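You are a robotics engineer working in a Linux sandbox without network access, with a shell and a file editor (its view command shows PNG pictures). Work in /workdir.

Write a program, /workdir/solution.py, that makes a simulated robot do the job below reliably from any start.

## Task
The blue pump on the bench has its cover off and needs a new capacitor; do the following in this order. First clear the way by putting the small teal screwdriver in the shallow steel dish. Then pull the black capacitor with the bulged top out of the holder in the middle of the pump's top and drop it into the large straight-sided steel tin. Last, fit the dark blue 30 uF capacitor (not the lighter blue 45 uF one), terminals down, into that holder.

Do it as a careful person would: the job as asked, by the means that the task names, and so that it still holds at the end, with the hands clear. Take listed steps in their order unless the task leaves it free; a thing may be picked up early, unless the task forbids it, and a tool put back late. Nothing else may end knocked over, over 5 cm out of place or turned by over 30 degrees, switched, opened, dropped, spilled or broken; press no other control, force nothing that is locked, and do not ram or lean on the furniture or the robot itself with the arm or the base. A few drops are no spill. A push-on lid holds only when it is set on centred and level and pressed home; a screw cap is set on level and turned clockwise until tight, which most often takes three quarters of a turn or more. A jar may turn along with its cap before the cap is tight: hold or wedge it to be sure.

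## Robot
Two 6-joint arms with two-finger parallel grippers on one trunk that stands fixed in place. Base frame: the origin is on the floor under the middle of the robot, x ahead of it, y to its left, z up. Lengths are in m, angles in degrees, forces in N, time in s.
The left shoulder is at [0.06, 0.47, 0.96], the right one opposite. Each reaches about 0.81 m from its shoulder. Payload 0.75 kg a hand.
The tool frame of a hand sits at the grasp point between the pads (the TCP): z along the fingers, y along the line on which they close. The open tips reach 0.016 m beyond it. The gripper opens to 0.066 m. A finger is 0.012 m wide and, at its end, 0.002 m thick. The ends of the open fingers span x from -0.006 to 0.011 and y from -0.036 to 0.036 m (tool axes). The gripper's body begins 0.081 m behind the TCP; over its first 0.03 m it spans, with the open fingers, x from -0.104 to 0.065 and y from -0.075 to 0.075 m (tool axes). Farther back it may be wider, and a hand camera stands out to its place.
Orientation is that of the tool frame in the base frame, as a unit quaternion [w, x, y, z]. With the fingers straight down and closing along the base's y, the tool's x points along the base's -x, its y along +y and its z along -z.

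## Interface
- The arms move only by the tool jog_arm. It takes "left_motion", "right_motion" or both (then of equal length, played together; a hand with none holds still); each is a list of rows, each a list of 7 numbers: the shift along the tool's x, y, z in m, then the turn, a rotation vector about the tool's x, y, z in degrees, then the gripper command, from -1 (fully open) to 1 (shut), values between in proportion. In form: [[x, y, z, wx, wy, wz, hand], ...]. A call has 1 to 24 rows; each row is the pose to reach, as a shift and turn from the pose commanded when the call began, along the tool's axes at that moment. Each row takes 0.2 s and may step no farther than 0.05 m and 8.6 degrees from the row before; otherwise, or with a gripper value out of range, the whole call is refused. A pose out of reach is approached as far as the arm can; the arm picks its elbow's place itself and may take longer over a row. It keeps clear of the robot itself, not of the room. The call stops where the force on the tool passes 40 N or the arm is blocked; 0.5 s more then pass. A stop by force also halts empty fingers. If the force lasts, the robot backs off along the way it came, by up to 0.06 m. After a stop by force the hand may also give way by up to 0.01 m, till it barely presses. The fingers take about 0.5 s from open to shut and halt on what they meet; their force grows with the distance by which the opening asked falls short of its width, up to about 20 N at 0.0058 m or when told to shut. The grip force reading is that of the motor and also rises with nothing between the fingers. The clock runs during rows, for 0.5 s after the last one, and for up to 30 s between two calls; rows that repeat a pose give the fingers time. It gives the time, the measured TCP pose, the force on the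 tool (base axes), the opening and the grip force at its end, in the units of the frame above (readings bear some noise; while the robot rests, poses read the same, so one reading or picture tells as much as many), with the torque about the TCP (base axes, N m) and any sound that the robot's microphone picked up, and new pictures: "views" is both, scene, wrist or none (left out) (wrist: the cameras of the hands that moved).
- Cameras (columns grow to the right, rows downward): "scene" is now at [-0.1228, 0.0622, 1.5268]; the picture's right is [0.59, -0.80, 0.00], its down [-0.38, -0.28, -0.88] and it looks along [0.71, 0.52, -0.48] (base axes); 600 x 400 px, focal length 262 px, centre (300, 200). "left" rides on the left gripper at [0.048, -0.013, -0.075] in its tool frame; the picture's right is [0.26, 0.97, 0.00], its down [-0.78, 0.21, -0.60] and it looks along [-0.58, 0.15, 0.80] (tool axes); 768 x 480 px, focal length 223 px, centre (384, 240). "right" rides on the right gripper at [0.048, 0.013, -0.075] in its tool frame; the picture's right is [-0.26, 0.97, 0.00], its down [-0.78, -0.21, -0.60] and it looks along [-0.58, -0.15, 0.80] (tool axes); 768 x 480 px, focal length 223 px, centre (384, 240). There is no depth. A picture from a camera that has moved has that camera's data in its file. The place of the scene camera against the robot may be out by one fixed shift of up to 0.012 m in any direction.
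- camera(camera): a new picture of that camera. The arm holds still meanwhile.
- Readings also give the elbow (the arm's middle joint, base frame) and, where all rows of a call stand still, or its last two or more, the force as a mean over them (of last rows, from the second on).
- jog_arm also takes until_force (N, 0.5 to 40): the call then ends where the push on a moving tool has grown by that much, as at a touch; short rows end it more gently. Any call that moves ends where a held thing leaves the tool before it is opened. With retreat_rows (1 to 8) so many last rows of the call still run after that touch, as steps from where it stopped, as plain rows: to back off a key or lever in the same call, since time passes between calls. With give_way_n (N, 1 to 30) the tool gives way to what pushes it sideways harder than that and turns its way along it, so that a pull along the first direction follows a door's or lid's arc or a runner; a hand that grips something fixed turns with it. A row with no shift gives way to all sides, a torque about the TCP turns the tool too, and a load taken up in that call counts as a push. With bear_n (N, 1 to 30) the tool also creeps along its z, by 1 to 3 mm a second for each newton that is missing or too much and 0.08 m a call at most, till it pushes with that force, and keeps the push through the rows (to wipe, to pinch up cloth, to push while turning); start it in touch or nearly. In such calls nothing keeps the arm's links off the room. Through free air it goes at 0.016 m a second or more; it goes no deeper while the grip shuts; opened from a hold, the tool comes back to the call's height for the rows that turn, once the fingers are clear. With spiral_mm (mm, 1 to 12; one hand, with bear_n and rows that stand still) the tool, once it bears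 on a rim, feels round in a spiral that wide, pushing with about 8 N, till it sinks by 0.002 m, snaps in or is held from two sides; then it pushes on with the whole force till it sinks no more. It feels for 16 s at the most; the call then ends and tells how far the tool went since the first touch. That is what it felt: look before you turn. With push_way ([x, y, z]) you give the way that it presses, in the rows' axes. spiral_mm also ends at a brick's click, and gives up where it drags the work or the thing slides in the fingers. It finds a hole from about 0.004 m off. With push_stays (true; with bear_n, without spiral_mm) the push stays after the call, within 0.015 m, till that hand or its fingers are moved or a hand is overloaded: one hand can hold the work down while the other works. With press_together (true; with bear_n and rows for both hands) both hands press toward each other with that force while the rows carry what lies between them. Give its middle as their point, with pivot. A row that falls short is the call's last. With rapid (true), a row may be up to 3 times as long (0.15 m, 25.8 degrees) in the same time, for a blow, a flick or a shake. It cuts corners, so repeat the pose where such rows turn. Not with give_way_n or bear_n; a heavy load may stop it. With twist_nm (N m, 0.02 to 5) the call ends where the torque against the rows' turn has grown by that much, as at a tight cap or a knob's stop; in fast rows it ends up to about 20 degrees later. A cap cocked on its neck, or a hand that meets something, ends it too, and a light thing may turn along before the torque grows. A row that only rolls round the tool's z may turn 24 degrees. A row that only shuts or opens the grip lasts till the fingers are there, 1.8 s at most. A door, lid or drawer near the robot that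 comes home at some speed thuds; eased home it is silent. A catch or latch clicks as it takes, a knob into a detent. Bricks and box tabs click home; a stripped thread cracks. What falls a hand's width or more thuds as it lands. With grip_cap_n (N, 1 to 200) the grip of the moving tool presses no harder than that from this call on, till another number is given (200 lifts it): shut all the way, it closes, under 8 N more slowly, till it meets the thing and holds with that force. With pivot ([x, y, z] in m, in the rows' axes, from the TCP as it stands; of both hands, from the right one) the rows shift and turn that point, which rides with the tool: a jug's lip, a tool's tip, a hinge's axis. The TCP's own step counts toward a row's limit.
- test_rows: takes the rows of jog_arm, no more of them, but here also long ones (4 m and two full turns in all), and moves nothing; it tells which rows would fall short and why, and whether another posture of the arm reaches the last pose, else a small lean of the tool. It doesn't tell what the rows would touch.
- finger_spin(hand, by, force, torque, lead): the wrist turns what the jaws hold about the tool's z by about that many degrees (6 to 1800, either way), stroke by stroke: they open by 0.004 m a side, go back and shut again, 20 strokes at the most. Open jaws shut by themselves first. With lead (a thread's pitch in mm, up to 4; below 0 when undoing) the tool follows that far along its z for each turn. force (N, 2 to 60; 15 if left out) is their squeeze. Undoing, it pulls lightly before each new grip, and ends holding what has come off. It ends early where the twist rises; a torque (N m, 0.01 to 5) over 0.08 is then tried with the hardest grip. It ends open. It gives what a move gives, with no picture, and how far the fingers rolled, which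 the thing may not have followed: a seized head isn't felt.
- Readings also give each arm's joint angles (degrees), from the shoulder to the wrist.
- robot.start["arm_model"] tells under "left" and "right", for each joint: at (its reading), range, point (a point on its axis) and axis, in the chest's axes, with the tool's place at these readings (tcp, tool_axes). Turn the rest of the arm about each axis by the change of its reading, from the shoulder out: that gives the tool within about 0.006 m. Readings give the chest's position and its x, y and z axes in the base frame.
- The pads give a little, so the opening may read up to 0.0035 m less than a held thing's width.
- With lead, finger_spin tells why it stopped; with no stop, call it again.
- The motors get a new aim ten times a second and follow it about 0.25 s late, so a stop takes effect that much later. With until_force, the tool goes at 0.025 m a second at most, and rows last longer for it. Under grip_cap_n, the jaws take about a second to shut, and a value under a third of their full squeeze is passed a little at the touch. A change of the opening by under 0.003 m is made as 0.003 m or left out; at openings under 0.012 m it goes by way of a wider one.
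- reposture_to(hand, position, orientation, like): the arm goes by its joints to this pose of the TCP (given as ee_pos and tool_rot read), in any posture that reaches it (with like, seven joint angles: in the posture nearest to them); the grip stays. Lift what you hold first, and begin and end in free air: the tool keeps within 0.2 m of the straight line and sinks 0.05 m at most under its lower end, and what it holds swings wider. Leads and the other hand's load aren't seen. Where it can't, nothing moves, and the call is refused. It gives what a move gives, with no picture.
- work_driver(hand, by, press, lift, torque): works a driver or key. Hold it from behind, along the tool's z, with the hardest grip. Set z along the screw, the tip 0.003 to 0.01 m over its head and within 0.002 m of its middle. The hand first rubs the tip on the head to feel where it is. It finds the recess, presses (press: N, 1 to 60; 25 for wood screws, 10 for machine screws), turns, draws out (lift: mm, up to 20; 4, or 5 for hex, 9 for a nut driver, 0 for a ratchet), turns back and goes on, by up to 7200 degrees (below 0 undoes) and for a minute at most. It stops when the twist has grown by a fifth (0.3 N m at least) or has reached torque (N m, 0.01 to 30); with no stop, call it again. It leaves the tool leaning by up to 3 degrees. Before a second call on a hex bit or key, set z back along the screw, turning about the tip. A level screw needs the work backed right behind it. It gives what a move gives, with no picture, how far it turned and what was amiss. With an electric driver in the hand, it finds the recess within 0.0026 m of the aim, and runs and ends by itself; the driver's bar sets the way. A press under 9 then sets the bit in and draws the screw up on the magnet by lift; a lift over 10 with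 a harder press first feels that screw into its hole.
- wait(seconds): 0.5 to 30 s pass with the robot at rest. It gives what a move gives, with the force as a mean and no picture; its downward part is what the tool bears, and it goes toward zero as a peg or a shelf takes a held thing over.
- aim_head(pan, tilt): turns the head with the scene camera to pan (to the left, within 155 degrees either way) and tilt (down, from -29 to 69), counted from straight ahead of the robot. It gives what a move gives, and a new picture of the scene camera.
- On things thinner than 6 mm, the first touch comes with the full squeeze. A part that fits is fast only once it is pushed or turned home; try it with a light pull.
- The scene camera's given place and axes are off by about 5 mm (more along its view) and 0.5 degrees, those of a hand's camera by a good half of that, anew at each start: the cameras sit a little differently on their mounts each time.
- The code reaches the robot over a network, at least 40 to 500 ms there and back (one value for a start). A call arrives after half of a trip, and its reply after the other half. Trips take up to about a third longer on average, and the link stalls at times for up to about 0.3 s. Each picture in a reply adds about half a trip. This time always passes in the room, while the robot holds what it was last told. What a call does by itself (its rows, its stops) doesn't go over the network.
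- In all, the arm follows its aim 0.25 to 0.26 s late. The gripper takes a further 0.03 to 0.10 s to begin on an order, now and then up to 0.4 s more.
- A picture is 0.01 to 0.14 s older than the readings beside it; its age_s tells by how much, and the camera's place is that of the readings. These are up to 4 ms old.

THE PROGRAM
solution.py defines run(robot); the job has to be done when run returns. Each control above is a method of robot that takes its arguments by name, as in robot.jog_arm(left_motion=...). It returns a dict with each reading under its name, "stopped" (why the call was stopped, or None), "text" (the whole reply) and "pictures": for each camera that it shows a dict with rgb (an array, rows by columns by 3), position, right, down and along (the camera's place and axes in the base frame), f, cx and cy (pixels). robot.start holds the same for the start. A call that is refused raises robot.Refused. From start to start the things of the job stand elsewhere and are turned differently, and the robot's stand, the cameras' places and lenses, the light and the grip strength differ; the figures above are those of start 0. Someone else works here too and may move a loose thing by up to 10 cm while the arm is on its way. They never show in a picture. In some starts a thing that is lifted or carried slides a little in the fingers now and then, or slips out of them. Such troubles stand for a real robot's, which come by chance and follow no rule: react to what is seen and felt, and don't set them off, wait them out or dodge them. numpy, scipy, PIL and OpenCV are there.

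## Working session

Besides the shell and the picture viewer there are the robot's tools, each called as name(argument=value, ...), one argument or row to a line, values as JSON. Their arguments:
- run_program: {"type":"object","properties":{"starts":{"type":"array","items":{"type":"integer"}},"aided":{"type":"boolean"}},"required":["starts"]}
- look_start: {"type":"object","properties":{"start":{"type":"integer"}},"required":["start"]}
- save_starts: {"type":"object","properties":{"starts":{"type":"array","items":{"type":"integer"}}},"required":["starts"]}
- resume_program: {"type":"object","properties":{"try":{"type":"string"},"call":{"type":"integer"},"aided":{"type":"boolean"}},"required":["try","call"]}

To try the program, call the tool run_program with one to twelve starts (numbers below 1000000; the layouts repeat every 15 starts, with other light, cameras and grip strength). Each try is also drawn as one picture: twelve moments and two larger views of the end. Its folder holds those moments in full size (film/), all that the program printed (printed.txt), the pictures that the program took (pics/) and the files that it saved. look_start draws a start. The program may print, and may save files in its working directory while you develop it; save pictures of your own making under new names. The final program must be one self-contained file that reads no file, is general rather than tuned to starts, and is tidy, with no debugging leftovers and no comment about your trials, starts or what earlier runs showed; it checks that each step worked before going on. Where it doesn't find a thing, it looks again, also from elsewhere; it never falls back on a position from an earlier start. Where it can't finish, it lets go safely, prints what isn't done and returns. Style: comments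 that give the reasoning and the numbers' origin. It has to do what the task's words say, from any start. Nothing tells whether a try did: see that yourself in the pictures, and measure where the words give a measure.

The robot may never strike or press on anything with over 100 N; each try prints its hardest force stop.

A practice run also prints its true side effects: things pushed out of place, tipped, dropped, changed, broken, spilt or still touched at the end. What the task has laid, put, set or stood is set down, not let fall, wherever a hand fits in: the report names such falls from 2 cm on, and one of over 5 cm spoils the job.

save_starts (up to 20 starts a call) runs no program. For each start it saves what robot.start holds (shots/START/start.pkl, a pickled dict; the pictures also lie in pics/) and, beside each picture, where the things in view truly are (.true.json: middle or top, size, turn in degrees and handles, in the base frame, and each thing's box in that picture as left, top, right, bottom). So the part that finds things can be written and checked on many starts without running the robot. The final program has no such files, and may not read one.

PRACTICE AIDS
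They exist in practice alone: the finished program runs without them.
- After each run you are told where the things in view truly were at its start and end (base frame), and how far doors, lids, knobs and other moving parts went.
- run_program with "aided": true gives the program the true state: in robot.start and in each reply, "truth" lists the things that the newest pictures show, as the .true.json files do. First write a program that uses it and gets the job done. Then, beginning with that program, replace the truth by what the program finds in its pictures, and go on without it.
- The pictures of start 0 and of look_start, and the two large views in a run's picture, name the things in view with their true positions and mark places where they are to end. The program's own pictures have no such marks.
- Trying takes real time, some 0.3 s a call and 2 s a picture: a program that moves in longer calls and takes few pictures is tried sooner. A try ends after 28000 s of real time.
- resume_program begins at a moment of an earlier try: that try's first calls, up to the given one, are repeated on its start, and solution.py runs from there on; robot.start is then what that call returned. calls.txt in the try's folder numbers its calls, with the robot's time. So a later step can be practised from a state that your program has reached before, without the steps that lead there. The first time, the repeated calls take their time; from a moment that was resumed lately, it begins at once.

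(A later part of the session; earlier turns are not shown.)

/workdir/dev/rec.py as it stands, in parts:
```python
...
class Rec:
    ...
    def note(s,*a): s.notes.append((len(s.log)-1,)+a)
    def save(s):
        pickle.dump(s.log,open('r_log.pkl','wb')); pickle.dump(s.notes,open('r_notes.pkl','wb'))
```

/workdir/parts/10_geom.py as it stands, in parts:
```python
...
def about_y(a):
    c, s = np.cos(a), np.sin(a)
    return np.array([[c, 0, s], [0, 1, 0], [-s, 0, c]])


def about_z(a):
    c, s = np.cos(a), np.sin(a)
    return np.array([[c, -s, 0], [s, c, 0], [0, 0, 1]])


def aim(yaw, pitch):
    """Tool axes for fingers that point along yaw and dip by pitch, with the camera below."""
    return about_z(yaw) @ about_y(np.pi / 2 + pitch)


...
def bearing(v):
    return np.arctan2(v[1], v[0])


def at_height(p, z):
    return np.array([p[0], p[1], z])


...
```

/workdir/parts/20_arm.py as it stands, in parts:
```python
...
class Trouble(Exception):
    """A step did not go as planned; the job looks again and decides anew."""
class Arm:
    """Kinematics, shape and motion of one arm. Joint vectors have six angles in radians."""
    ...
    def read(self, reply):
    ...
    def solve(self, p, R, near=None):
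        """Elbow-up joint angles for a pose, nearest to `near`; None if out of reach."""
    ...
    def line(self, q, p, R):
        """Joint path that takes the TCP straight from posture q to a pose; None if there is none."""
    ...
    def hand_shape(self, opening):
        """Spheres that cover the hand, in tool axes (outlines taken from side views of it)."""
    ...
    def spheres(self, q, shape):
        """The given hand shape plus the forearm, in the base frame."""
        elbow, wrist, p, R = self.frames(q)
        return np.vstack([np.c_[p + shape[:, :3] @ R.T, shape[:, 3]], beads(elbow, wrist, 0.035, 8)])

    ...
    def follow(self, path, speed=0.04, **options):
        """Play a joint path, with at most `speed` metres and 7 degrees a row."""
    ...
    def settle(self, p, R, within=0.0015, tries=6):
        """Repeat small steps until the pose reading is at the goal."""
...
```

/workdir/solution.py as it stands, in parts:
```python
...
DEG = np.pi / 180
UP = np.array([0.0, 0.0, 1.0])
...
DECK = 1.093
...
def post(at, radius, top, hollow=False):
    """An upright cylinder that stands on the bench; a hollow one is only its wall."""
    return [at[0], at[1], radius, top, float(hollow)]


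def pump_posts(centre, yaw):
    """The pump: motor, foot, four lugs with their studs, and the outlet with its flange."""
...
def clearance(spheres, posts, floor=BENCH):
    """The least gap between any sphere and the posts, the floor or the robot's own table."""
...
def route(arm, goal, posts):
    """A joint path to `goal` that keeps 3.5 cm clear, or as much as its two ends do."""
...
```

```bash
cd /workdir; ls; ls parts dev runs shots; cat parts/00_head.py parts/10_geom.py parts/20_arm.py parts/30_plan.py
```

```text
dev
ov.py
parts
pics
runs
shots
solution.py
start0
dev:
__pycache__
base.py
collect.py
e1.py
e2.py
e3.py
e4.py
e5.py
e6.py
kin.py
mont.py
rec.py
showlog.py

parts:
00_head.py
10_geom.py
20_arm.py
30_plan.py

runs:
002_start1
003_start1
004_start1
005_start3
006_start14
006_start2
006_start4
006_start5

shots:
0
1
10
11
12
13
14
2
3
4
5
6
7
8
9
"""Swap the capacitor of the blue pump."""
from dataclasses import dataclass, replace

import cv2
import numpy as np
from scipy.spatial.transform import Rotation

DEG = np.pi / 180
UP = np.array([0.0, 0.0, 1.0])

BENCH = 0.780
DECK = 1.093
DECK_R = 0.0615
RING_R = 0.0235
RING_Z = 1.095
SEAT = 1.049
STUD_XY, STUD_R, STUD_TOP = 0.060, 0.004, 1.115
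LUG_R, LUG_TOP = 0.016, 1.090
PIPE_AT, PIPE_R, PIPE_TOP = 0.125, 0.026, 1.045


# ---------------------------------------------------------------- geometry

def unit(v):
    return v / np.linalg.norm(v, axis=-1, keepdims=True)


def turn(rotvec):
    return Rotation.from_rotvec(rotvec).as_matrix()


def turn_of(matrix):
    return Rotation.from_matrix(matrix).as_rotvec()


def about_y(a):
    c, s = np.cos(a), np.sin(a)
    return np.array([[c, 0, s], [0, 1, 0], [-s, 0, c]])


def about_z(a):
    c, s = np.cos(a), np.sin(a)
    return np.array([[c, -s, 0], [s, c, 0], [0, 0, 1]])


def aim(yaw, pitch):
    """Tool axes for fingers that point along yaw and dip by pitch, with the camera below."""
    return about_z(yaw) @ about_y(np.pi / 2 + pitch)


def level(angle):
    return np.stack([np.cos(angle), np.sin(angle), np.zeros_like(angle)], -1)


def bearing(v):
    return np.arctan2(v[1], v[0])


def at_height(p, z):
    return np.array([p[0], p[1], z])


def beads(a, b, radius, count):
    """Spheres (x, y, z, r) strung from a to b."""
    return np.c_[np.linspace(a, b, count), np.full(count, radius)]


# ---------------------------------------------------------------- the arms

FULL_OPENING = 0.066
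SHUT = 0.0


class Trouble(Exception):
    """A step did not go as planned; the job looks again and decides anew."""


class Arm:
    """Kinematics, shape and motion of one arm. Joint vectors have six angles in radians."""

    # Half the width of each joint's friction band (degrees): a command that turns round has to
    # cross it before the joint follows. Measured by stepping each joint to and fro, and set a
    # quarter low, as falling short is mended by the next small step while overshooting is not.
    PLAY = np.array([0.08, 0.85, 0.30, 0.10, 0.20, 0.10]) * DEG

    def __init__(self, robot, side):
        self.robot, self.side = robot, side
        model = robot.start["arm_model"][side]
        moving = [0, 1, 3, 4, 5, 6]
        points = np.array(model["point"])
        self.shoulder = points[1] + robot.start["chest position"]
        self.upper = np.linalg.norm(points[3] - points[1])
        self.fore = np.linalg.norm(points[5] - points[3])
        self.wrist = np.linalg.norm(model["tcp"] - points[5])
        self.crank = np.arcsin((points[3] - points[1])[2] / self.upper)
        self.crank = np.arctan2(0.06, 0.3)
        roll = np.sign(model["axis"][0][2])
        self.signs = np.array([roll, 1, 1, roll, 1, roll])
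        self.moving = moving
        # The elbow keeps 14 degrees of bend (1 % of the reach), so that it stays controllable.
        self.limits = (np.array(model["range"])[moving] + [5, -5]) * DEG
        self.limits[2, 0] = self.crank + 14 * DEG
        self.play = np.zeros(6)
        self.opening = FULL_OPENING
        self.load = np.zeros((0, 4))
        self.read(robot.start)
        self.home = self.q.copy()

    def read(self, reply):
        w, x, y, z = reply[self.side + "_tool_rot"]
        self.p = np.array(reply[self.side + "_ee_pos"])
        self.R = Rotation.from_quat([x, y, z, w]).as_matrix()
        self.width = reply[self.side + "_gripper_width"]
        self.q = np.array(reply[self.side + "_joint angles"])[self.moving] * self.signs * DEG
        # The pose reading is finer than the joint readings, except near a straight wrist.
        finer = self.solve(self.p, self.R, self.q)
        if finer is not None and np.abs(finer - self.q).max() < 2 * DEG:
            self.q = finer

    # -- kinematics

    def frames(self, q):
        """Elbow, wrist, TCP and tool axes."""
        base = about_z(q[0])
        elbow = self.shoulder + base @ about_y(q[1] + self.crank)[:, 2] * self.upper
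        fore = base @ about_y(q[1] + q[2])
        wrist = elbow + fore[:, 2] * self.fore
        R = fore @ about_z(q[3]) @ about_y(q[4]) @ about_z(q[5])
        return elbow, wrist, wrist + R[:, 2] * self.wrist, R

    def pose(self, q):
        return self.frames(q)[2:]

    def solve(self, p, R, near=None):
        """Elbow-up joint angles for a pose, nearest to `near`; None if out of reach."""
        w = p - R[:, 2] * self.wrist - self.shoulder
        d = np.linalg.norm(w)
        if not 0.12 < d < self.upper + self.fore:
            return None
        lean = np.arctan2(np.hypot(w[0], w[1]), w[2])
        skew = self.upper ** 2 - self.fore ** 2
        upper = lean - np.arccos((d * d + skew) / (2 * self.upper * d)) - self.crank
        fore = lean + np.arccos((d * d - skew) / (2 * self.fore * d))
        M = (about_z(bearing(w)) @ about_y(fore)).T @ R
        bend = np.arccos(np.clip(M[2, 2], -1, 1))
        near = np.zeros(6) if near is None else near
        found = [np.array([bearing(w), upper, fore - upper, np.arctan2(s * M[1, 2], s * M[0, 2]),
                           s * bend, np.arctan2(s * M[2, 1], -s * M[2, 0])]) for s in (1, -1)]
        found = [q for q in found if (q > self.limits[:, 0]).all() and (q < self.limits[:, 1]).all()]
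        return min(found, key=lambda q: np.abs(q - near)[3:].sum(), default=None)

    def line(self, q, p, R):
        """Joint path that takes the TCP straight from posture q to a pose; None if there is none."""
        p0, R0 = self.pose(q)
        swing = turn_of(R @ R0.T)
        count = int(max(np.linalg.norm(p - p0) / 0.008, np.linalg.norm(swing) / (3 * DEG))) + 1
        path = [q]
        for s in np.linspace(0, 1, count + 1)[1:]:
            q = self.solve(p0 + s * (p - p0), turn(s * swing) @ R0, q)
            if q is None or np.abs(q - path[-1]).max() > 30 * DEG:
                return None
            path.append(q)
        return path[1:]

    # -- shape

    def hand_shape(self, opening):
        """Spheres that cover the hand, in tool axes (outlines taken from side views of it)."""
        cube = np.array([0.053, -0.014 * -self.signs[0], -0.082])
        parts = [beads(cube, [0.02, cube[1], -0.086], 0.012, 3),
                 beads([-0.004, -0.06, -0.086], [-0.004, 0.06, -0.086], 0.024, 7),
                 beads([-0.01, 0, -0.12], [-0.01, 0, -0.19], 0.036, 3),
                 beads([-0.06, 0, -0.128], [-0.082, 0, -0.12], 0.032, 2)]
        for s in (1, -1):
            for t in np.linspace(0, 1, 6):
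                r = 0.003 + 0.009 * t
                y = s * (opening / 2 + r + 0.005 * t)
                z = 0.013 - 0.068 * t
                parts.append(beads([0.007 + 0.006 * t, y, z], [-0.019 * t, y, z], r, 2))
        return np.vstack(parts)

    def spheres(self, q, shape):
        """The given hand shape plus the forearm, in the base frame."""
        elbow, wrist, p, R = self.frames(q)
        return np.vstack([np.c_[p + shape[:, :3] @ R.T, shape[:, 3]], beads(elbow, wrist, 0.035, 8)])

    # -- motion

    def follow(self, path, speed=0.04, **options):
        """Play a joint path, with at most `speed` metres and 7 degrees a row."""
        knots, rows = [self.q] + list(path), []
        for a, b in zip(knots, knots[1:]):
            probe = [self.pose(a + s * (b - a)) for s in np.linspace(0, 1, 5)]
            span = max(max(np.linalg.norm(p1 - p0) / speed,
                           np.linalg.norm(turn_of(R1 @ R0.T)) / (6 * DEG))
                       for (p0, R0), (p1, R1) in zip(probe, probe[1:]))
            count = int(max(4 * span, np.abs(b - a).max() / (9 * DEG))) + 1
            rows += [a + s * (b - a) for s in np.linspace(0, 1, count + 1)[1:]]
        reply, before = None, self.q
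        for first in range(0, len(rows), 20):
            reply = self.send(before, rows[first:first + 20], options)
            if reply["stopped"]:
                break
            before = self.q
        return reply

    def send(self, start, goals, options):
        """One call. Each joint's command leads by its friction band in the way that it turns."""
        p0, R0 = self.pose(start + self.play)
        grip = float(np.clip(1 - 2 * self.opening / FULL_OPENING, -1, 1))
        play, previous, rows, last = self.play.copy(), start, [], np.zeros(6)
        for q in goals:
            step = q - previous
            turning = np.abs(step) > 0.1 * DEG
            play[turning] = np.sign(step[turning]) * self.PLAY[turning]
            previous = np.where(turning, q, previous)
            p, R = self.pose(q + play)
            row = np.r_[R0.T @ (p - p0), turn_of(R0.T @ R) / DEG]
            # The interface takes 0.05 m and 8.6 degrees a row.
            parts = int(max(np.linalg.norm((row - last)[:3]) / 0.049,
                            np.linalg.norm((row - last)[3:]) / 8.3)) + 1
            rows += [[*map(float, last + (row - last) * k / parts), grip] for k in range(1, parts + 1)]
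            last = row
        reply = self.robot.jog_arm(**{self.side + "_motion": rows}, **options)
        self.read(reply)
        slid = np.abs(self.q - start) > 0.25 * DEG
        short = np.clip(play + goals[-1] - self.q, -self.PLAY, self.PLAY)
        self.play = np.zeros(6) if reply["stopped"] else np.where(slid & (play * (self.q - start) > 0), play, short)
        return reply

    def settle(self, p, R, within=0.0015, tries=6):
        """Repeat small steps until the pose reading is at the goal."""
        for _ in range(tries):
            if np.linalg.norm(self.p - p) < within and np.linalg.norm(turn_of(R @ self.R.T)) < 0.8 * DEG:
                return True
            path = self.line(self.q, p, R)
            if path is None:
                raise Trouble("a pose is out of reach")
            self.follow(path, speed=0.012)
        return False

    def grip(self, opening):
        self.opening = opening
        return self.send(self.q, [self.q] * 3, {})


# ---------------------------------------------------------------- keeping clear

def post(at, radius, top, hollow=False):
    """An upright cylinder that stands on the bench; a hollow one is only its wall."""
    return [at[0], at[1], radius, top, float(hollow)]


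def pump_posts(centre, yaw):
    """The pump: motor, foot, four lugs with their studs, and the outlet with its flange."""
    posts = [post(centre, 0.078, DECK), post(centre, 0.093, 0.90)]
    for k in range(4):
        stud = centre + level(yaw + (k + 0.5) * np.pi / 2) * STUD_XY * 2 ** 0.5
        posts += [post(stud, LUG_R, LUG_TOP), post(stud, STUD_R, STUD_TOP)]
    pipe = centre + level(yaw + np.pi / 2) * PIPE_AT
    return posts + [post(pipe, PIPE_R, PIPE_TOP), post(pipe, 0.048, 0.94)]


def clearance(spheres, posts, floor=BENCH):
    """The least gap between any sphere and the posts, the floor or the robot's own table."""
    x, y, z, r = spheres.T
    gap = (z - r - np.where(x < 0.21, 0.85, floor)).min()
    if len(posts):
        posts = np.asarray(posts)
        side = np.hypot(x[:, None] - posts[:, 0], y[:, None] - posts[:, 1]) - posts[:, 2]
        side = np.where(posts[:, 4] > 0, np.abs(side), side)
        over = z[:, None] - posts[:, 3]
        away = np.hypot(np.maximum(side, 0), np.maximum(over, 0)) + np.minimum(np.maximum(side, over), 0)
        gap = min(gap, (away - r[:, None]).min())
    return gap


def route(arm, goal, posts):
    """A joint path to `goal` that keeps 3.5 cm clear, or as much as its two ends do."""
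    shape = np.vstack([arm.hand_shape(max(arm.width, arm.opening)), arm.load])
    start = arm.q

    def gap(q):
        return clearance(arm.spheres(q, shape), posts)

    def free(a, b):
        margin = min(0.035, gap(a) - 0.003, gap(b) - 0.003)
        count = int(np.abs(b - a).max() / (2 * DEG)) + 2
        return all(gap(q) >= margin for q in np.linspace(a, b, count)[1:-1])

    def stations(q):
        """Postures above a given one and nearer to the shoulder."""
        p, R = arm.pose(q)
        inward = -level(q[0])
        found = [arm.solve(p + back * inward + up * UP, R, q)
                 for back in (0, 0.06, 0.13, 0.2) for up in (0, 0.06, 0.13, 0.22, 0.32)]
        return [s for s in found if s is not None and gap(s) >= 0.04]

    if free(start, goal):
        return [goal]
    outs = [s for s in stations(start) if free(start, s)]
    ins = [s for s in stations(goal) if free(s, goal)]
    ways = [[a] for a in outs + ins] + [[a, b] for a in outs for b in ins]
    weights = np.array([3, 3, 2, 0.5, 1, 0.3])
    ways.sort(key=lambda via: np.linalg.norm(np.diff([start, *via, goal], axis=0) * weights, axis=1).sum())
    for via in ways:
        knots = [start, *via, goal]
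        if all(free(a, b) for a, b in zip(knots, knots[1:])):
            return knots[1:]
    raise Trouble("no free way for the arm")
```

```bash
cd /workdir; cat dev/collect.py dev/rec.py dev/base.py dev/mont.py dev/showlog.py
```

```text
import sys
sys.path.insert(0,'/workdir')
from dev.rec import Rec
np.set_printoptions(precision=2,suppress=True,linewidth=200)
def run(robot):
    robot=Rec(robot)
    try: collect(robot)
    finally: robot.save()
def collect(robot):
    import json,glob
    T={t['name']:t for t in robot.start['truth']}
    arms={h:Arm(robot,h) for h in('left','right')}
    L=arms['left']
    if 'bulged capacitor' not in T:
        L.follow([L.q+[-.5,0,0,0,0,0]]); o=robot.camera(camera='scene'); T.update({t['name']:t for t in o['truth']})
    P=np.array(T['bulged capacitor']['centre']); P[2]=DECK; yaw=(T['bulged capacitor']['yaw']-130)*DEG
    dish=np.array(T['nut dish']['centre']); tin=np.array(T['scrap tin']['centre']); cap=np.array(T['new dark blue thirty microfarad capacitor']['centre'])
    robot.note('truth',T)
    posts=pump_posts(P,yaw)+[post(P,.021,1.14),post(dish,.075,.822),post(tin,.06,.87),post(cap,.02,.865),post(P+about_z(yaw)@[.2,-.26,0],.09,.89)]
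    def visit(a,target,yw,pitch,back,up,tag,scene=False):
        for pt in np.arange(pitch,20,-3):
            R=aim(yw,pt*DEG); p=target-R[:,2]*back+UP*up; q=a.solve(p,R)
            if q is not None and clearance(a.spheres(q,a.hand_shape(.066)),posts)>.02: break
        else: print('skip',tag); return
        o=a.follow(route(a,q,posts)); e=(a.p-p)*1e3; n=len(robot.log)
        a.settle(p,R); print(tag,a.side,'pitch',pt,'first',e,'final',(a.p-p)*1e3,'n',len(robot.log)-n,'q',a.q/DEG,o['stopped'],[l for l in o['text'].split('\n') if 'short' in l or 'reach' in l])
        robot.camera(camera=a.side); robot.note('pic',tag,a.side,a.p.copy(),a.R.copy(),a.q.copy())
        if scene: robot.camera(camera='scene'); robot.note('pic',tag,'scene',a.p.copy(),a.R.copy(),a.q.copy())
    b=bearing(P-L.shoulder)
    visit(L,P,b,55,.16,0,'far')
    c=(P+tin)/2-robot.start['pictures']['scene']['position']
    robot.aim_head(pan=float(bearing(c)/DEG),tilt=38.); robot.note('pic','survey','scene',L.p.copy(),L.R.copy(),L.q.copy())
    visit(L,P,b,50,.10,0,'mid')
    visit(L,P,b,40,.05,.04,'near')
    visit(L,P,b+.35,40,.06,.04,'side')
    H=P+about_z(yaw)@[-.02,-.049,.01]
    visit(L,H,yaw-.3,50,.06,0.005,'driver')
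    visit(L,P,b,45,0,.085,'hover')
    for name,X,top in (('dish',dish,.80),('cap',cap,.85),('tin',tin,.87)):
        a=min(arms.values(),key=lambda a:np.linalg.norm(X-a.shoulder)) if name!='dish' else L
        if a is not L and np.abs(L.q-L.home).max()>.1: L.follow(route(L,L.home,posts))
        if a is L and np.abs(arms['right'].q-arms['right'].home).max()>.1: arms['right'].follow(route(arms['right'],arms['right'].home,posts))
        X=at_height(X,top); b=bearing(X-a.shoulder)
        visit(a,X,b,55,.13,.02,name+'far')
        visit(a,X,b,50,.06,.03,name+'near',True)
import pickle,time
class Rec:
    """Development wrapper: records every call and reply."""
    def __init__(s,robot):
        s._r=robot; s.start=robot.start; s.Refused=robot.Refused; s.log=[('start',{},robot.start)]; s.notes=[]
    def __getattr__(s,n):
        f=getattr(s._r,n)
        def g(**kw):
            o=f(**kw); s.log.append((n,kw,o)); return o
        return g
    def note(s,*a): s.notes.append((len(s.log)-1,)+a)
    def save(s):
        pickle.dump(s.log,open('r_log.pkl','wb')); pickle.dump(s.notes,open('r_notes.pkl','wb'))
import numpy as np, pickle, cv2
from scipy.spatial.transform import Rotation as Rot
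def quat(q): return Rot.from_quat([q[1],q[2],q[3],q[0]]).as_matrix()
def toquat(R):
    x,y,z,w=Rot.from_matrix(R).as_quat(); return [w,x,y,z]
def rv(v): return Rot.from_rotvec(np.asarray(v,float)).as_matrix()
def logR(R): return Rot.from_matrix(R).as_rotvec()
def aim(yaw,pitch,roll=0):
    y,p=np.radians([yaw,pitch])
    z=np.array([np.cos(y)*np.cos(p),np.sin(y)*np.cos(p),-np.sin(p)])
    yy=np.array([-np.sin(y),np.cos(y),0.])
    return np.c_[np.cross(yy,z),yy,z]@rv([0,0,np.radians(roll)])
class Bot:
    def __init__(s,robot,tag='r'):
        s.r=robot; s.last=robot.start; s.log=[('start',{},robot.start)]; s.tag=tag
        s.grip={h:1-2*min(robot.start[h+'_gripper_width'],.066)/.066 if robot.start[h+'_gripper_force']<3 else 1. for h in('left','right')}
    def call(s,name,**kw):
        o=getattr(s.r,name)(**kw); s.log.append((name,kw,o))
        if 'left_ee_pos' in o: s.last=o
        return o
    def save(s): pickle.dump(s.log,open(s.tag+'_log.pkl','wb'))
    def pose(s,h): return np.array(s.last[h+'_ee_pos']),quat(s.last[h+'_tool_rot'])
    def show(s,h,msg=''):
        o=s.last
        print(msg,'t',o['t'],h,o[h+'_ee_pos'],'F',o[h+'_wrist_force'],'M',o[h+'_moment'],'w',o[h+'_gripper_width'],o[h+'_gripper_force'],'q',o[h+'_joint angles'],'stop',o['stopped'])
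    def go(s,h,p=None,R=None,grip=None,step=.03,ang=6.,hold=1,views='none',**kw):
        p0,R0=s.pose(h)
        p=p0 if p is None else np.array(p,float); R=R0 if R is None else R
        if grip is not None: s.grip[h]=grip
        d=R0.T@(p-p0); w=np.degrees(logR(R0.T@R))
        n=int(max(1,np.ceil(np.linalg.norm(d)/step),np.ceil(np.linalg.norm(w)/ang)))
        if n+hold>24:
            f=20/n
            s.go(h,p0+f*(p-p0),R0@rv(np.radians(w)*f),step=step*1.01,ang=ang*1.01,hold=0)
            return s.go(h,p,R,step=step,ang=ang,hold=hold,views=views,**kw)
        rows=[[*(d*min(1,(i+1)/n)),*(w*min(1,(i+1)/n)),s.grip[h]] for i in range(n+hold)]
        if views!='none': kw['views']=views
        o=s.call('jog_arm',**{h+'_motion':[[float(x) for x in r] for r in rows]},**kw)
        p1,R1=s.pose(h)
        print('  go',h,'err mm',np.round((p1-p)*1e3,1),'deg',np.round(np.degrees(logR(R1@R.T)),1),'q',o[h+'_joint angles'],'F',o[h+'_wrist_force'],'w',o[h+'_gripper_width'],o[h+'_gripper_force'],o['stopped'],'t',o['t'])
        return o
def proj(pic,P):
    d=np.atleast_2d(P)-pic['position']; z=d@pic['along']
    return np.c_[pic['cx']+pic['f']*(d@pic['right'])/z,pic['cy']+pic['f']*(d@pic['down'])/z]
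def circ(c,r,n=60):
    a=np.linspace(0,2*np.pi,n); return np.array(c)+r*np.c_[np.cos(a),np.sin(a),0*a]
def ray(pic,uv):
    uv=np.atleast_2d(uv)
    d=pic['along']+np.outer((uv[:,0]-pic['cx'])/pic['f'],pic['right'])+np.outer((uv[:,1]-pic['cy'])/pic['f'],pic['down'])
    return d/np.linalg.norm(d,axis=1)[:,None]
def onplane(pic,uv,z):
    d=ray(pic,uv); return pic['position']+d*((z-pic['position'][2])/d[:,2])[:,None]
def tri(obs):
    A=np.zeros((3,3));b=np.zeros(3)
    for pic,uv in obs:
        d=ray(pic,uv)[0]; M=np.eye(3)-np.outer(d,d); A+=M; b+=M@pic['position']
    p=np.linalg.solve(A,b); return p,[np.round(proj(pic,p)[0]-uv,1) for pic,uv in obs]
def settle(b,h,p,R,n=2,tol=.0015,**kw):
    for i in range(n+1):
        o=b.go(h,p,R,**kw)
        if np.linalg.norm(b.pose(h)[0]-p)<tol or o['stopped']: break
    return o
def truth(o):
    return {t['name']:t for t in o['truth']}
def pt(o,*names):
    for t in o['truth']:
        if any(n in t['name'] for n in names): print('   T',t['name'][:20],t['centre'],t.get('yaw'),t.get('tilt'),t.get('foot_top_z'))
import sys,cv2,numpy as np
def mont(files,out,cols=2,crop=None,scale=1.):
    ims=[]
    for f in files:
        a=cv2.imread(f) if isinstance(f,str) else f[...,::-1].copy()
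        if crop: a=a[crop[1]:crop[3],crop[0]:crop[2]]
        a=cv2.resize(a,None,fx=scale,fy=scale,interpolation=cv2.INTER_CUBIC if scale>1 else cv2.INTER_AREA)
        if isinstance(f,str): cv2.putText(a,f.split('/')[-1][:-4],(4,14),0,.5,(0,255,0),1)
        ims.append(a)
    H=max(i.shape[0] for i in ims);W=max(i.shape[1] for i in ims)
    ims=[cv2.copyMakeBorder(i,0,H-i.shape[0],0,W-i.shape[1],0) for i in ims]
    while len(ims)%cols: ims.append(ims[0]*0)
    cv2.imwrite(out,np.vstack([np.hstack(ims[i:i+cols]) for i in range(0,len(ims),cols)]))
if __name__=='__main__':
    import argparse
    p=argparse.ArgumentParser();p.add_argument('f',nargs='+');p.add_argument('-o',default='/workdir/pics/m.png');p.add_argument('-c',type=int,default=2);p.add_argument('-r',type=int,nargs=4);p.add_argument('-s',type=float,default=1)
    a=p.parse_args();mont(a.f,a.o,a.c,a.r,a.s)
import pickle,sys
log=pickle.load(open(sys.argv[1]+'/r_log.pkl','rb'))
for i,(n,kw,o) in enumerate(log):
    ex=[l for l in o['text'].split('\n') if not l.startswith(('left_','right_','chest','head','t:')) and 'joints allow' not in l]
    if ex or o['stopped']: print(i,n,o.get('t'),o['stopped'],ex)
```

View /workdir/start0/pics/000_scene.png

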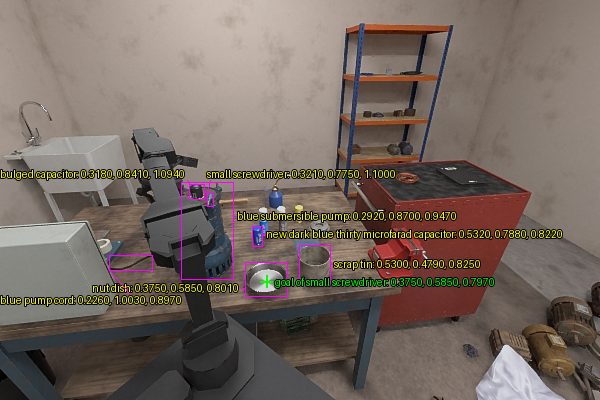

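```bash
cd /workdir; ls runs/006_start2 runs/006_start2/pics; cat runs/006_start2/printed.txt; python3 dev/mont.py runs/006_start2/pics/*left.png -o pics/m.png -c 3 -s 0.7
```

```text
runs/006_start2:
calls.txt
film
film.png
pics
printed.txt
r_log.pkl
r_notes.pkl
solution.py

runs/006_start2/pics:
000_left.json
000_left.png
000_right.json
000_right.png
000_scene.json
000_scene.png
004_left.json
004_left.png
006_scene.json
006_scene.png
009_left.json
009_left.png
013_left.json
013_left.png
016_left.json
016_left.png
020_left.json
020_left.png
024_left.json
024_left.png
031_left.json
031_left.png
032_scene.json
032_scene.png
040_right.json
040_right.png
049_right.json
049_right.png
050_scene.json
050_scene.png
058_right.json
058_right.png
063_right.json
063_right.png
064_scene.json
064_scene.png
far left pitch 55 first [ 1.96 -2.05 -5.96] final [0.46 0.85 0.44] n 2 q [-33.02   2.4   61.77   0.03  80.77   0.13] None []
mid left pitch 50 first [ 0.23  1.28 -0.9 ] final [-0.47 -0.22 -0.6 ] n 1 q [-33.13   0.49  77.52  -0.13  61.93  -0.1 ] None []
near left pitch 40 first [-1.12 -0.13  2.26] final [-0.62  0.17  0.76] n 1 q [-33.26  -0.33  84.01   0.4   45.99  -0.42] None []
side left pitch 40 first [-0.43 -0.99 -2.17] final [-0.23 -0.89 -0.97] n 1 q [-43.97   2.33  79.69  28.51  55.91 -37.7 ] None []
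skip driver
hover left pitch 45 first [1.1 2.  0. ] final [ 0.9 -0.3  0. ] n 1 q [-33.    11.49  63.65  -0.31  59.75   0.15] None []
dishfar left pitch 55 first [-0.5  -0.85  0.51] final [ 1.1   0.45 -0.89] n 1 q [-56.28  15.14 103.74  -0.29  26.08   0.24] None []
dishnear left pitch 50 first [-1.79  3.15 -2.46] final [ 0.41 -0.05 -0.06] n 4 q [-56.46  24.74 101.88   0.35  13.21  -0.37] None []
capfar right pitch 55 first [ 0.48 -1.88 -7.99] final [-0.92  0.42 -0.39] n 2 q [35.14 16.59 90.93  0.42 37.63 -0.5 ] None []
capnear right pitch 50 first [-0.86 -0.2   7.34] final [0.24 0.1  0.74] n 6 q [35.13 24.67 90.7   0.03 24.27 -0.1 ] None []
tinfar right pitch 55 first [ 0.58 -0.69  7.51] final [-0.62  1.01  0.91] n 5 q [ 39.64 -19.97 129.82   0.73  34.9   -0.96] None []
tinnear right pitch 50 first [-1.22 -0.87 -0.56] final [1.08 0.13 0.64] n 2 q [ 39.58  -9.49 133.19   0.15  16.11  -0.  ] None []
```

View /workdir/pics/m.png

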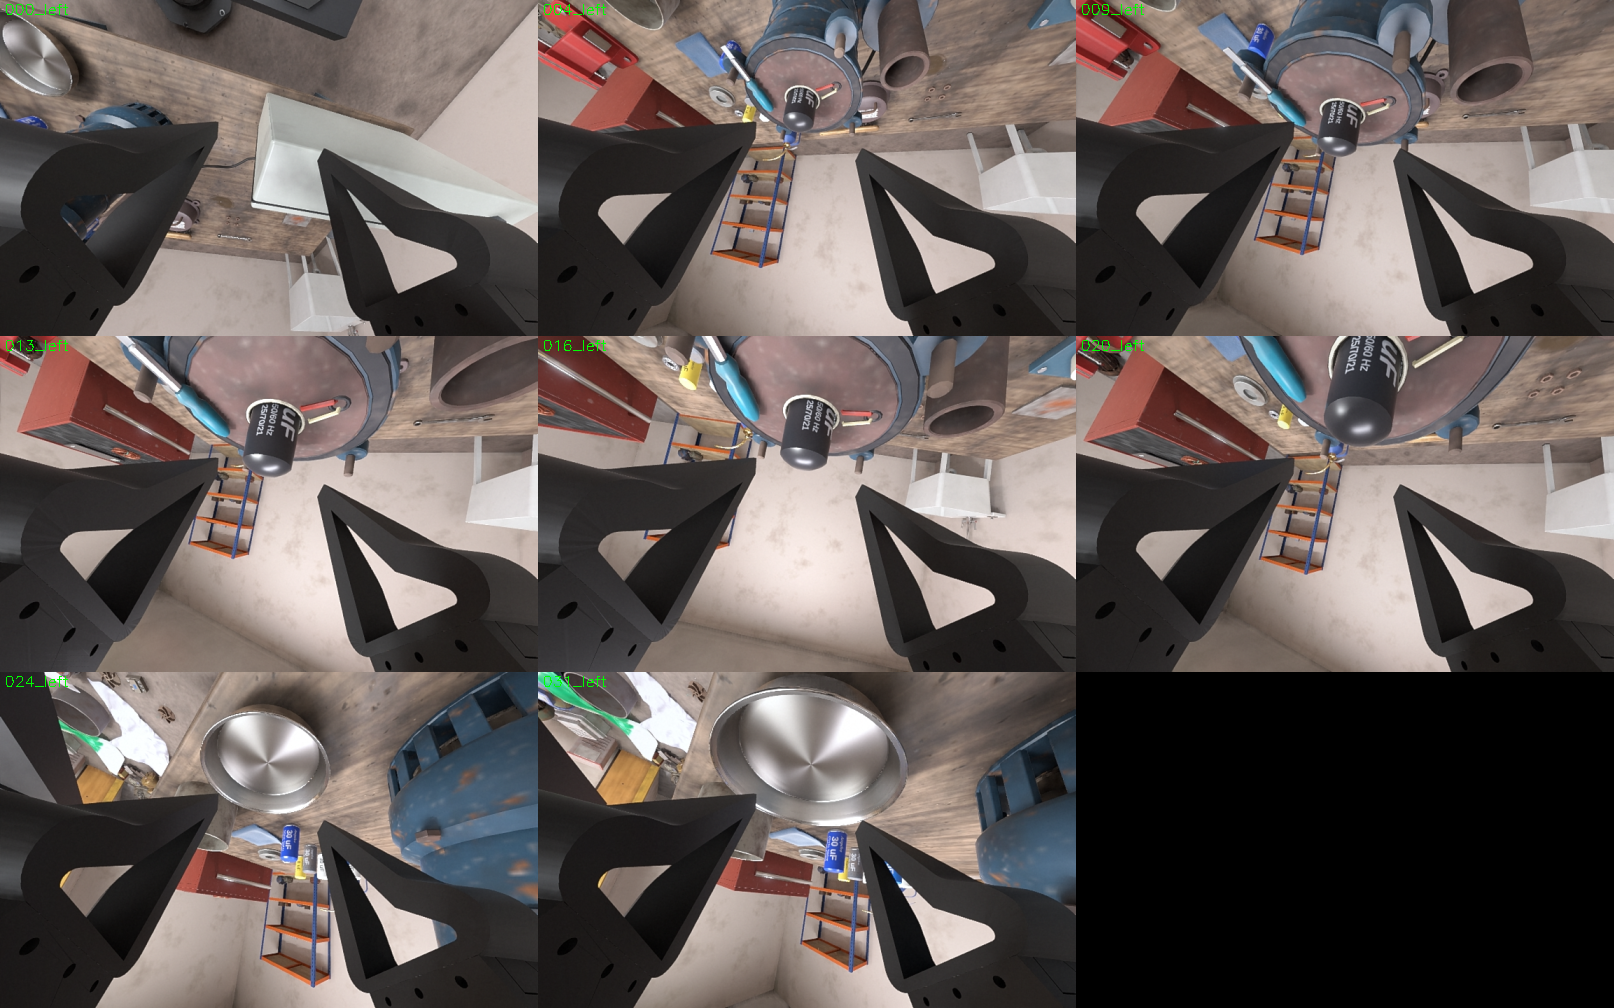

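```bash
cd /workdir; python3 -c "
import pickle,numpy as np
s=pickle.load(open('shots/1/start.pkl','rb'))
for k,v in s['arm_model']['left'].items(): print(k,v)
print(s.keys())
print(s['text'][:1500])
"; cat shots/1/pics/000_scene.true.json | head -80
```

```text
at [0.03, -19.24, 0.0, 90.84, 0.06, 108.89, 0.07]
range [[-175.0, 175.0], [-104.0, 70.0], [0.0, 0.0], [2.0, 178.0], [-175.0, 175.0], [-105.0, 126.0], [-175.0, 175.0]]
point [[0.06, 0.47, -0.0481], [0.06, 0.47, 0.0], [0.06, 0.47, 0.0], [0.0174, 0.47, 0.3029], [0.2071, 0.4699, 0.366], [0.302, 0.4699, 0.3976], [0.3011, 0.4698, 0.2928]]
axis [[0.0, 0.0, -1.0], [0.0005, 1.0, 0.0], [0.0, 0.0, 0.0], [0.0005, 1.0, 0.0], [-0.9488, 0.0005, -0.3157], [0.0008, 1.0, -0.001], [0.0085, 0.001, 1.0]]
slides [False, False, False, False, False, False, False]
tcp [0.3004, 0.4697, 0.1979]
tool_axes [[-1.0, -0.0012, 0.0077], [-0.0013, 1.0, -0.001], [-0.0077, -0.001, -1.0]]
dict_keys(['stopped', 'text', 't', 'left_ee_pos', 'left_tool_rot', 'left_wrist_force', 'left_moment', 'left_gripper_width', 'left_gripper_force', 'left_joint angles', 'left_elbow', 'right_ee_pos', 'right_tool_rot', 'right_wrist_force', 'right_moment', 'right_gripper_width', 'right_gripper_force', 'right_joint angles', 'right_elbow', 'chest position', 'chest axes', 'head pan, tilt', 'pictures', 'arm_model'])
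t: 0.0
left_ee_pos: [0.3003, 0.4697, 1.1579]
left_tool_rot: [-0.003, -0.001, 1.0, -0.001]
left_wrist_force: [-0.6, 0.8, -0.3]
left_moment: [0.03, -0.05, 0.01]
left_gripper_width: 0.0661
left_gripper_force: 0.1
left_joint angles: [0.0, -19.2, 0.0, 90.8, 0.1, 108.9, 0.1]
left_elbow: [0.0168, 0.4701, 1.2631]
right_ee_pos: [0.3006, -0.4702, 1.1577]
right_tool_rot: [-0.004, 0.001, 1.0, -0.001]
right_wrist_force: [0.2, -0.4, -1.1]
right_moment: [-0.01, -0.05, -0.05]
right_gripper_width: 0.0661
right_gripper_force: 0.1
right_joint angles: [0.0, -19.2, 0.0, 90.8, -0.1, 108.9, 0.0]
right_elbow: [0.0178, -0.4699, 1.263]
chest position: [-0.0, 0.0001, 0.9599]
chest axes: [[1.0, 0.0, 0.0], [0.0, 1.0, 0.0], [0.0, 0.0, 1.0]]
head pan, tilt: [0.7, 44.2]
{"time_s": 0.0, "things": [{"name": "small screwdriver", "centre": [0.475, 0.021, 1.1], "size": [0.089, 0.014, 0.014], "yaw": 180.0, "tilt": 9, "foot_top_z": [1.092, 1.108], "box": [293, 149, 298, 167]}, {"name": "nut dish", "centre": [0.379, -0.133, 0.801], "size": [0.15, 0.146, 0.042], "yaw": 3.0, "tilt": 0, "foot_top_z": [0.78, 0.822], "box": [317, 224, 360, 260]}, {"name": "bulged capacitor", "centre": [0.52, 0.07, 1.094], "size": [0.041, 0.041, 0.09], "yaw": 130.0, "tilt": 0, "foot_top_z": [1.049, 1.139], "box": [273, 138, 287, 156]}, {"name": "scrap tin", "centre": [0.406, -0.333, 0.825], "size": [0.12, 0.12, 0.09], "yaw": -50.0, "tilt": 0, "foot_top_z": [0.78, 0.87], "box": [373, 214, 415, 255]}, {"name": "new dark blue thirty microfarad capacitor", "centre": [0.556, -0.172, 0.822], "size": [0.04, 0.04, 0.085], "yaw": 130.0, "tilt": 0, "foot_top_z": [0.78, 0.865], "box": [337, 194, 350, 215]}, {"name": "vice jaw", "centre": [0.42, -0.705, 0.85], "moves": "slides", "axis": [0.0, -1.0, 0.0], "now": 0.0, "shut_open": [0.0, 0.08], "box":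 [456, 203, 529, 243]}, {"name": "blue pump cord", "centre": [0.569, 0.25, 0.897], "corners": [[0.466, 0.45, 0.91], [0.614, 0.07, 1.063], [0.659, 0.085, 1.026], [0.466, 0.45, 0.92]], "top_z": 1.063, "box": [193, 177, 262, 216]}]}
```

```bash
cd /workdir; python3 - <<'E'
import re
s=open('parts/10_geom.py').read()
s=s.replace('''    """Tool axes for fingers that point along yaw and dip by pitch, with the camera below."""
    return about_z(yaw) @ about_y(np.pi / 2 + pitch)''','''    """Tool axes for fingers that point along yaw and dip by pitch, with the camera on top."""
    return about_z(yaw) @ about_y(np.pi / 2 + pitch) @ about_z(np.pi)''')
open('parts/10_geom.py','w').write(s)
s=open('parts/20_arm.py').read()
s=s.replace('''        self.crank = np.arcsin((points[3] - points[1])[2] / self.upper)\n''','')
s=s.replace('''            path = self.line(self.q, p, R)
            if path is None:
                raise Trouble("a pose is out of reach")
            self.follow(path, speed=0.012)''','''            q = self.solve(p, R, self.q)
            if q is None:
                raise Trouble("a pose is out of reach")
            self.follow([q], speed=0.012)''')
open('parts/20_arm.py','w').write(s)
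E
cat > dev/collect.py <<'E'
import sys
sys.path.insert(0,'/workdir')
from dev.rec import Rec
np.set_printoptions(precision=2,suppress=True,linewidth=200)
def run(robot):
    robot=Rec(robot)
    try: collect(robot)
    finally: robot.save()
def collect(robot):
    T={t['name']:t for t in robot.start['truth']}
    arms={h:Arm(robot,h) for h in('left','right')}
    L=arms['left']
    if 'bulged capacitor' not in T or 'nut dish' not in T:
        L.follow([L.q+[-.5,0,0,0,0,0]]); o=robot.camera(camera='scene'); T.update({t['name']:t for t in o['truth']})
    P=np.array(T['bulged capacitor']['centre']); P[2]=DECK; yaw=(T['bulged capacitor']['yaw']-130)*DEG
    dish=np.array(T['nut dish']['centre']); tin=np.array(T['scrap tin']['centre']); cap=np.array(T['new dark blue thirty microfarad capacitor']['centre'])
    robot.note('truth',T)
    posts=pump_posts(P,yaw)+[post(P,.021,1.14),post(dish,.075,.822),post(tin,.06,.87),post(cap,.02,.865),post(P+about_z(yaw)@[.2,-.26,0],.09,.89)]
    def visit(a,target,yw,pitch,back,up,tag,scene=False,offs=(.25,-.25,.4,-.4,.6,-.6)):
        best=None
        for pt in np.arange(pitch,20,-3):
          for d in offs:
            R=aim(yw+d,pt*DEG); p=target-R[:,2]*back+UP*up; q=a.solve(p,R,a.q)
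            if q is not None and q[2]>33*DEG and abs(q[4])>15*DEG and clearance(a.spheres(q,a.hand_shape(.066)),posts)>.012: best=1;break
          if best: break
        else: print('skip',tag); return
        o=a.follow(route(a,q,posts)); e=(a.p-p)*1e3; n=len(robot.log)
        a.settle(p,R); print(tag,a.side,'pitch',pt,'first',e,'final',(a.p-p)*1e3,'n',len(robot.log)-n,'q',a.q/DEG,o['stopped'],[l for l in o['text'].split('\n') if 'short' in l or 'reach' in l])
        robot.camera(camera=a.side); robot.note('pic',tag,a.side,a.p.copy(),a.R.copy(),a.q.copy())
        if scene: robot.camera(camera='scene'); robot.note('pic',tag,'scene',a.p.copy(),a.R.copy(),a.q.copy())
    b=bearing(P-L.shoulder)
    visit(L,P,b,40,.10,.08,'far')
    c=(P+tin)/2-robot.start['pictures']['scene']['position']
    robot.aim_head(pan=float(bearing(c)/DEG),tilt=38.); robot.note('pic','survey','scene',L.p.copy(),L.R.copy(),L.q.copy())
    visit(L,P,b,38,.05,.06,'near')
    H=P+about_z(yaw)@[-.02,-.049,.01]
    visit(L,H,yaw-.3,45,.04,0.02,'driver',offs=(0,.1,-.1,.2,-.2,.3))
    visit(L,P,b,35,0,.085,'hover',True)
    for name,X,top in (('dish',dish,.80),('cap',cap,.85),('tin',tin,.87)):
        a=min(arms.values(),key=lambda a:np.linalg.norm(X-a.shoulder)) if name!='dish' else L
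        if a is not L and np.abs(L.q-L.home).max()>.1: L.follow(route(L,L.home,posts))
        if a is L and np.abs(arms['right'].q-arms['right'].home).max()>.1: arms['right'].follow(route(arms['right'],arms['right'].home,posts))
        X=at_height(X,top); b=bearing(X-a.shoulder)
        visit(a,X,b,50,.10,.08,name+'far')
        visit(a,X,b,45,.04,.05,name+'near',True)
E
cat parts/[0-3]*.py dev/collect.py > solution.py
```

```text
(no output)
```

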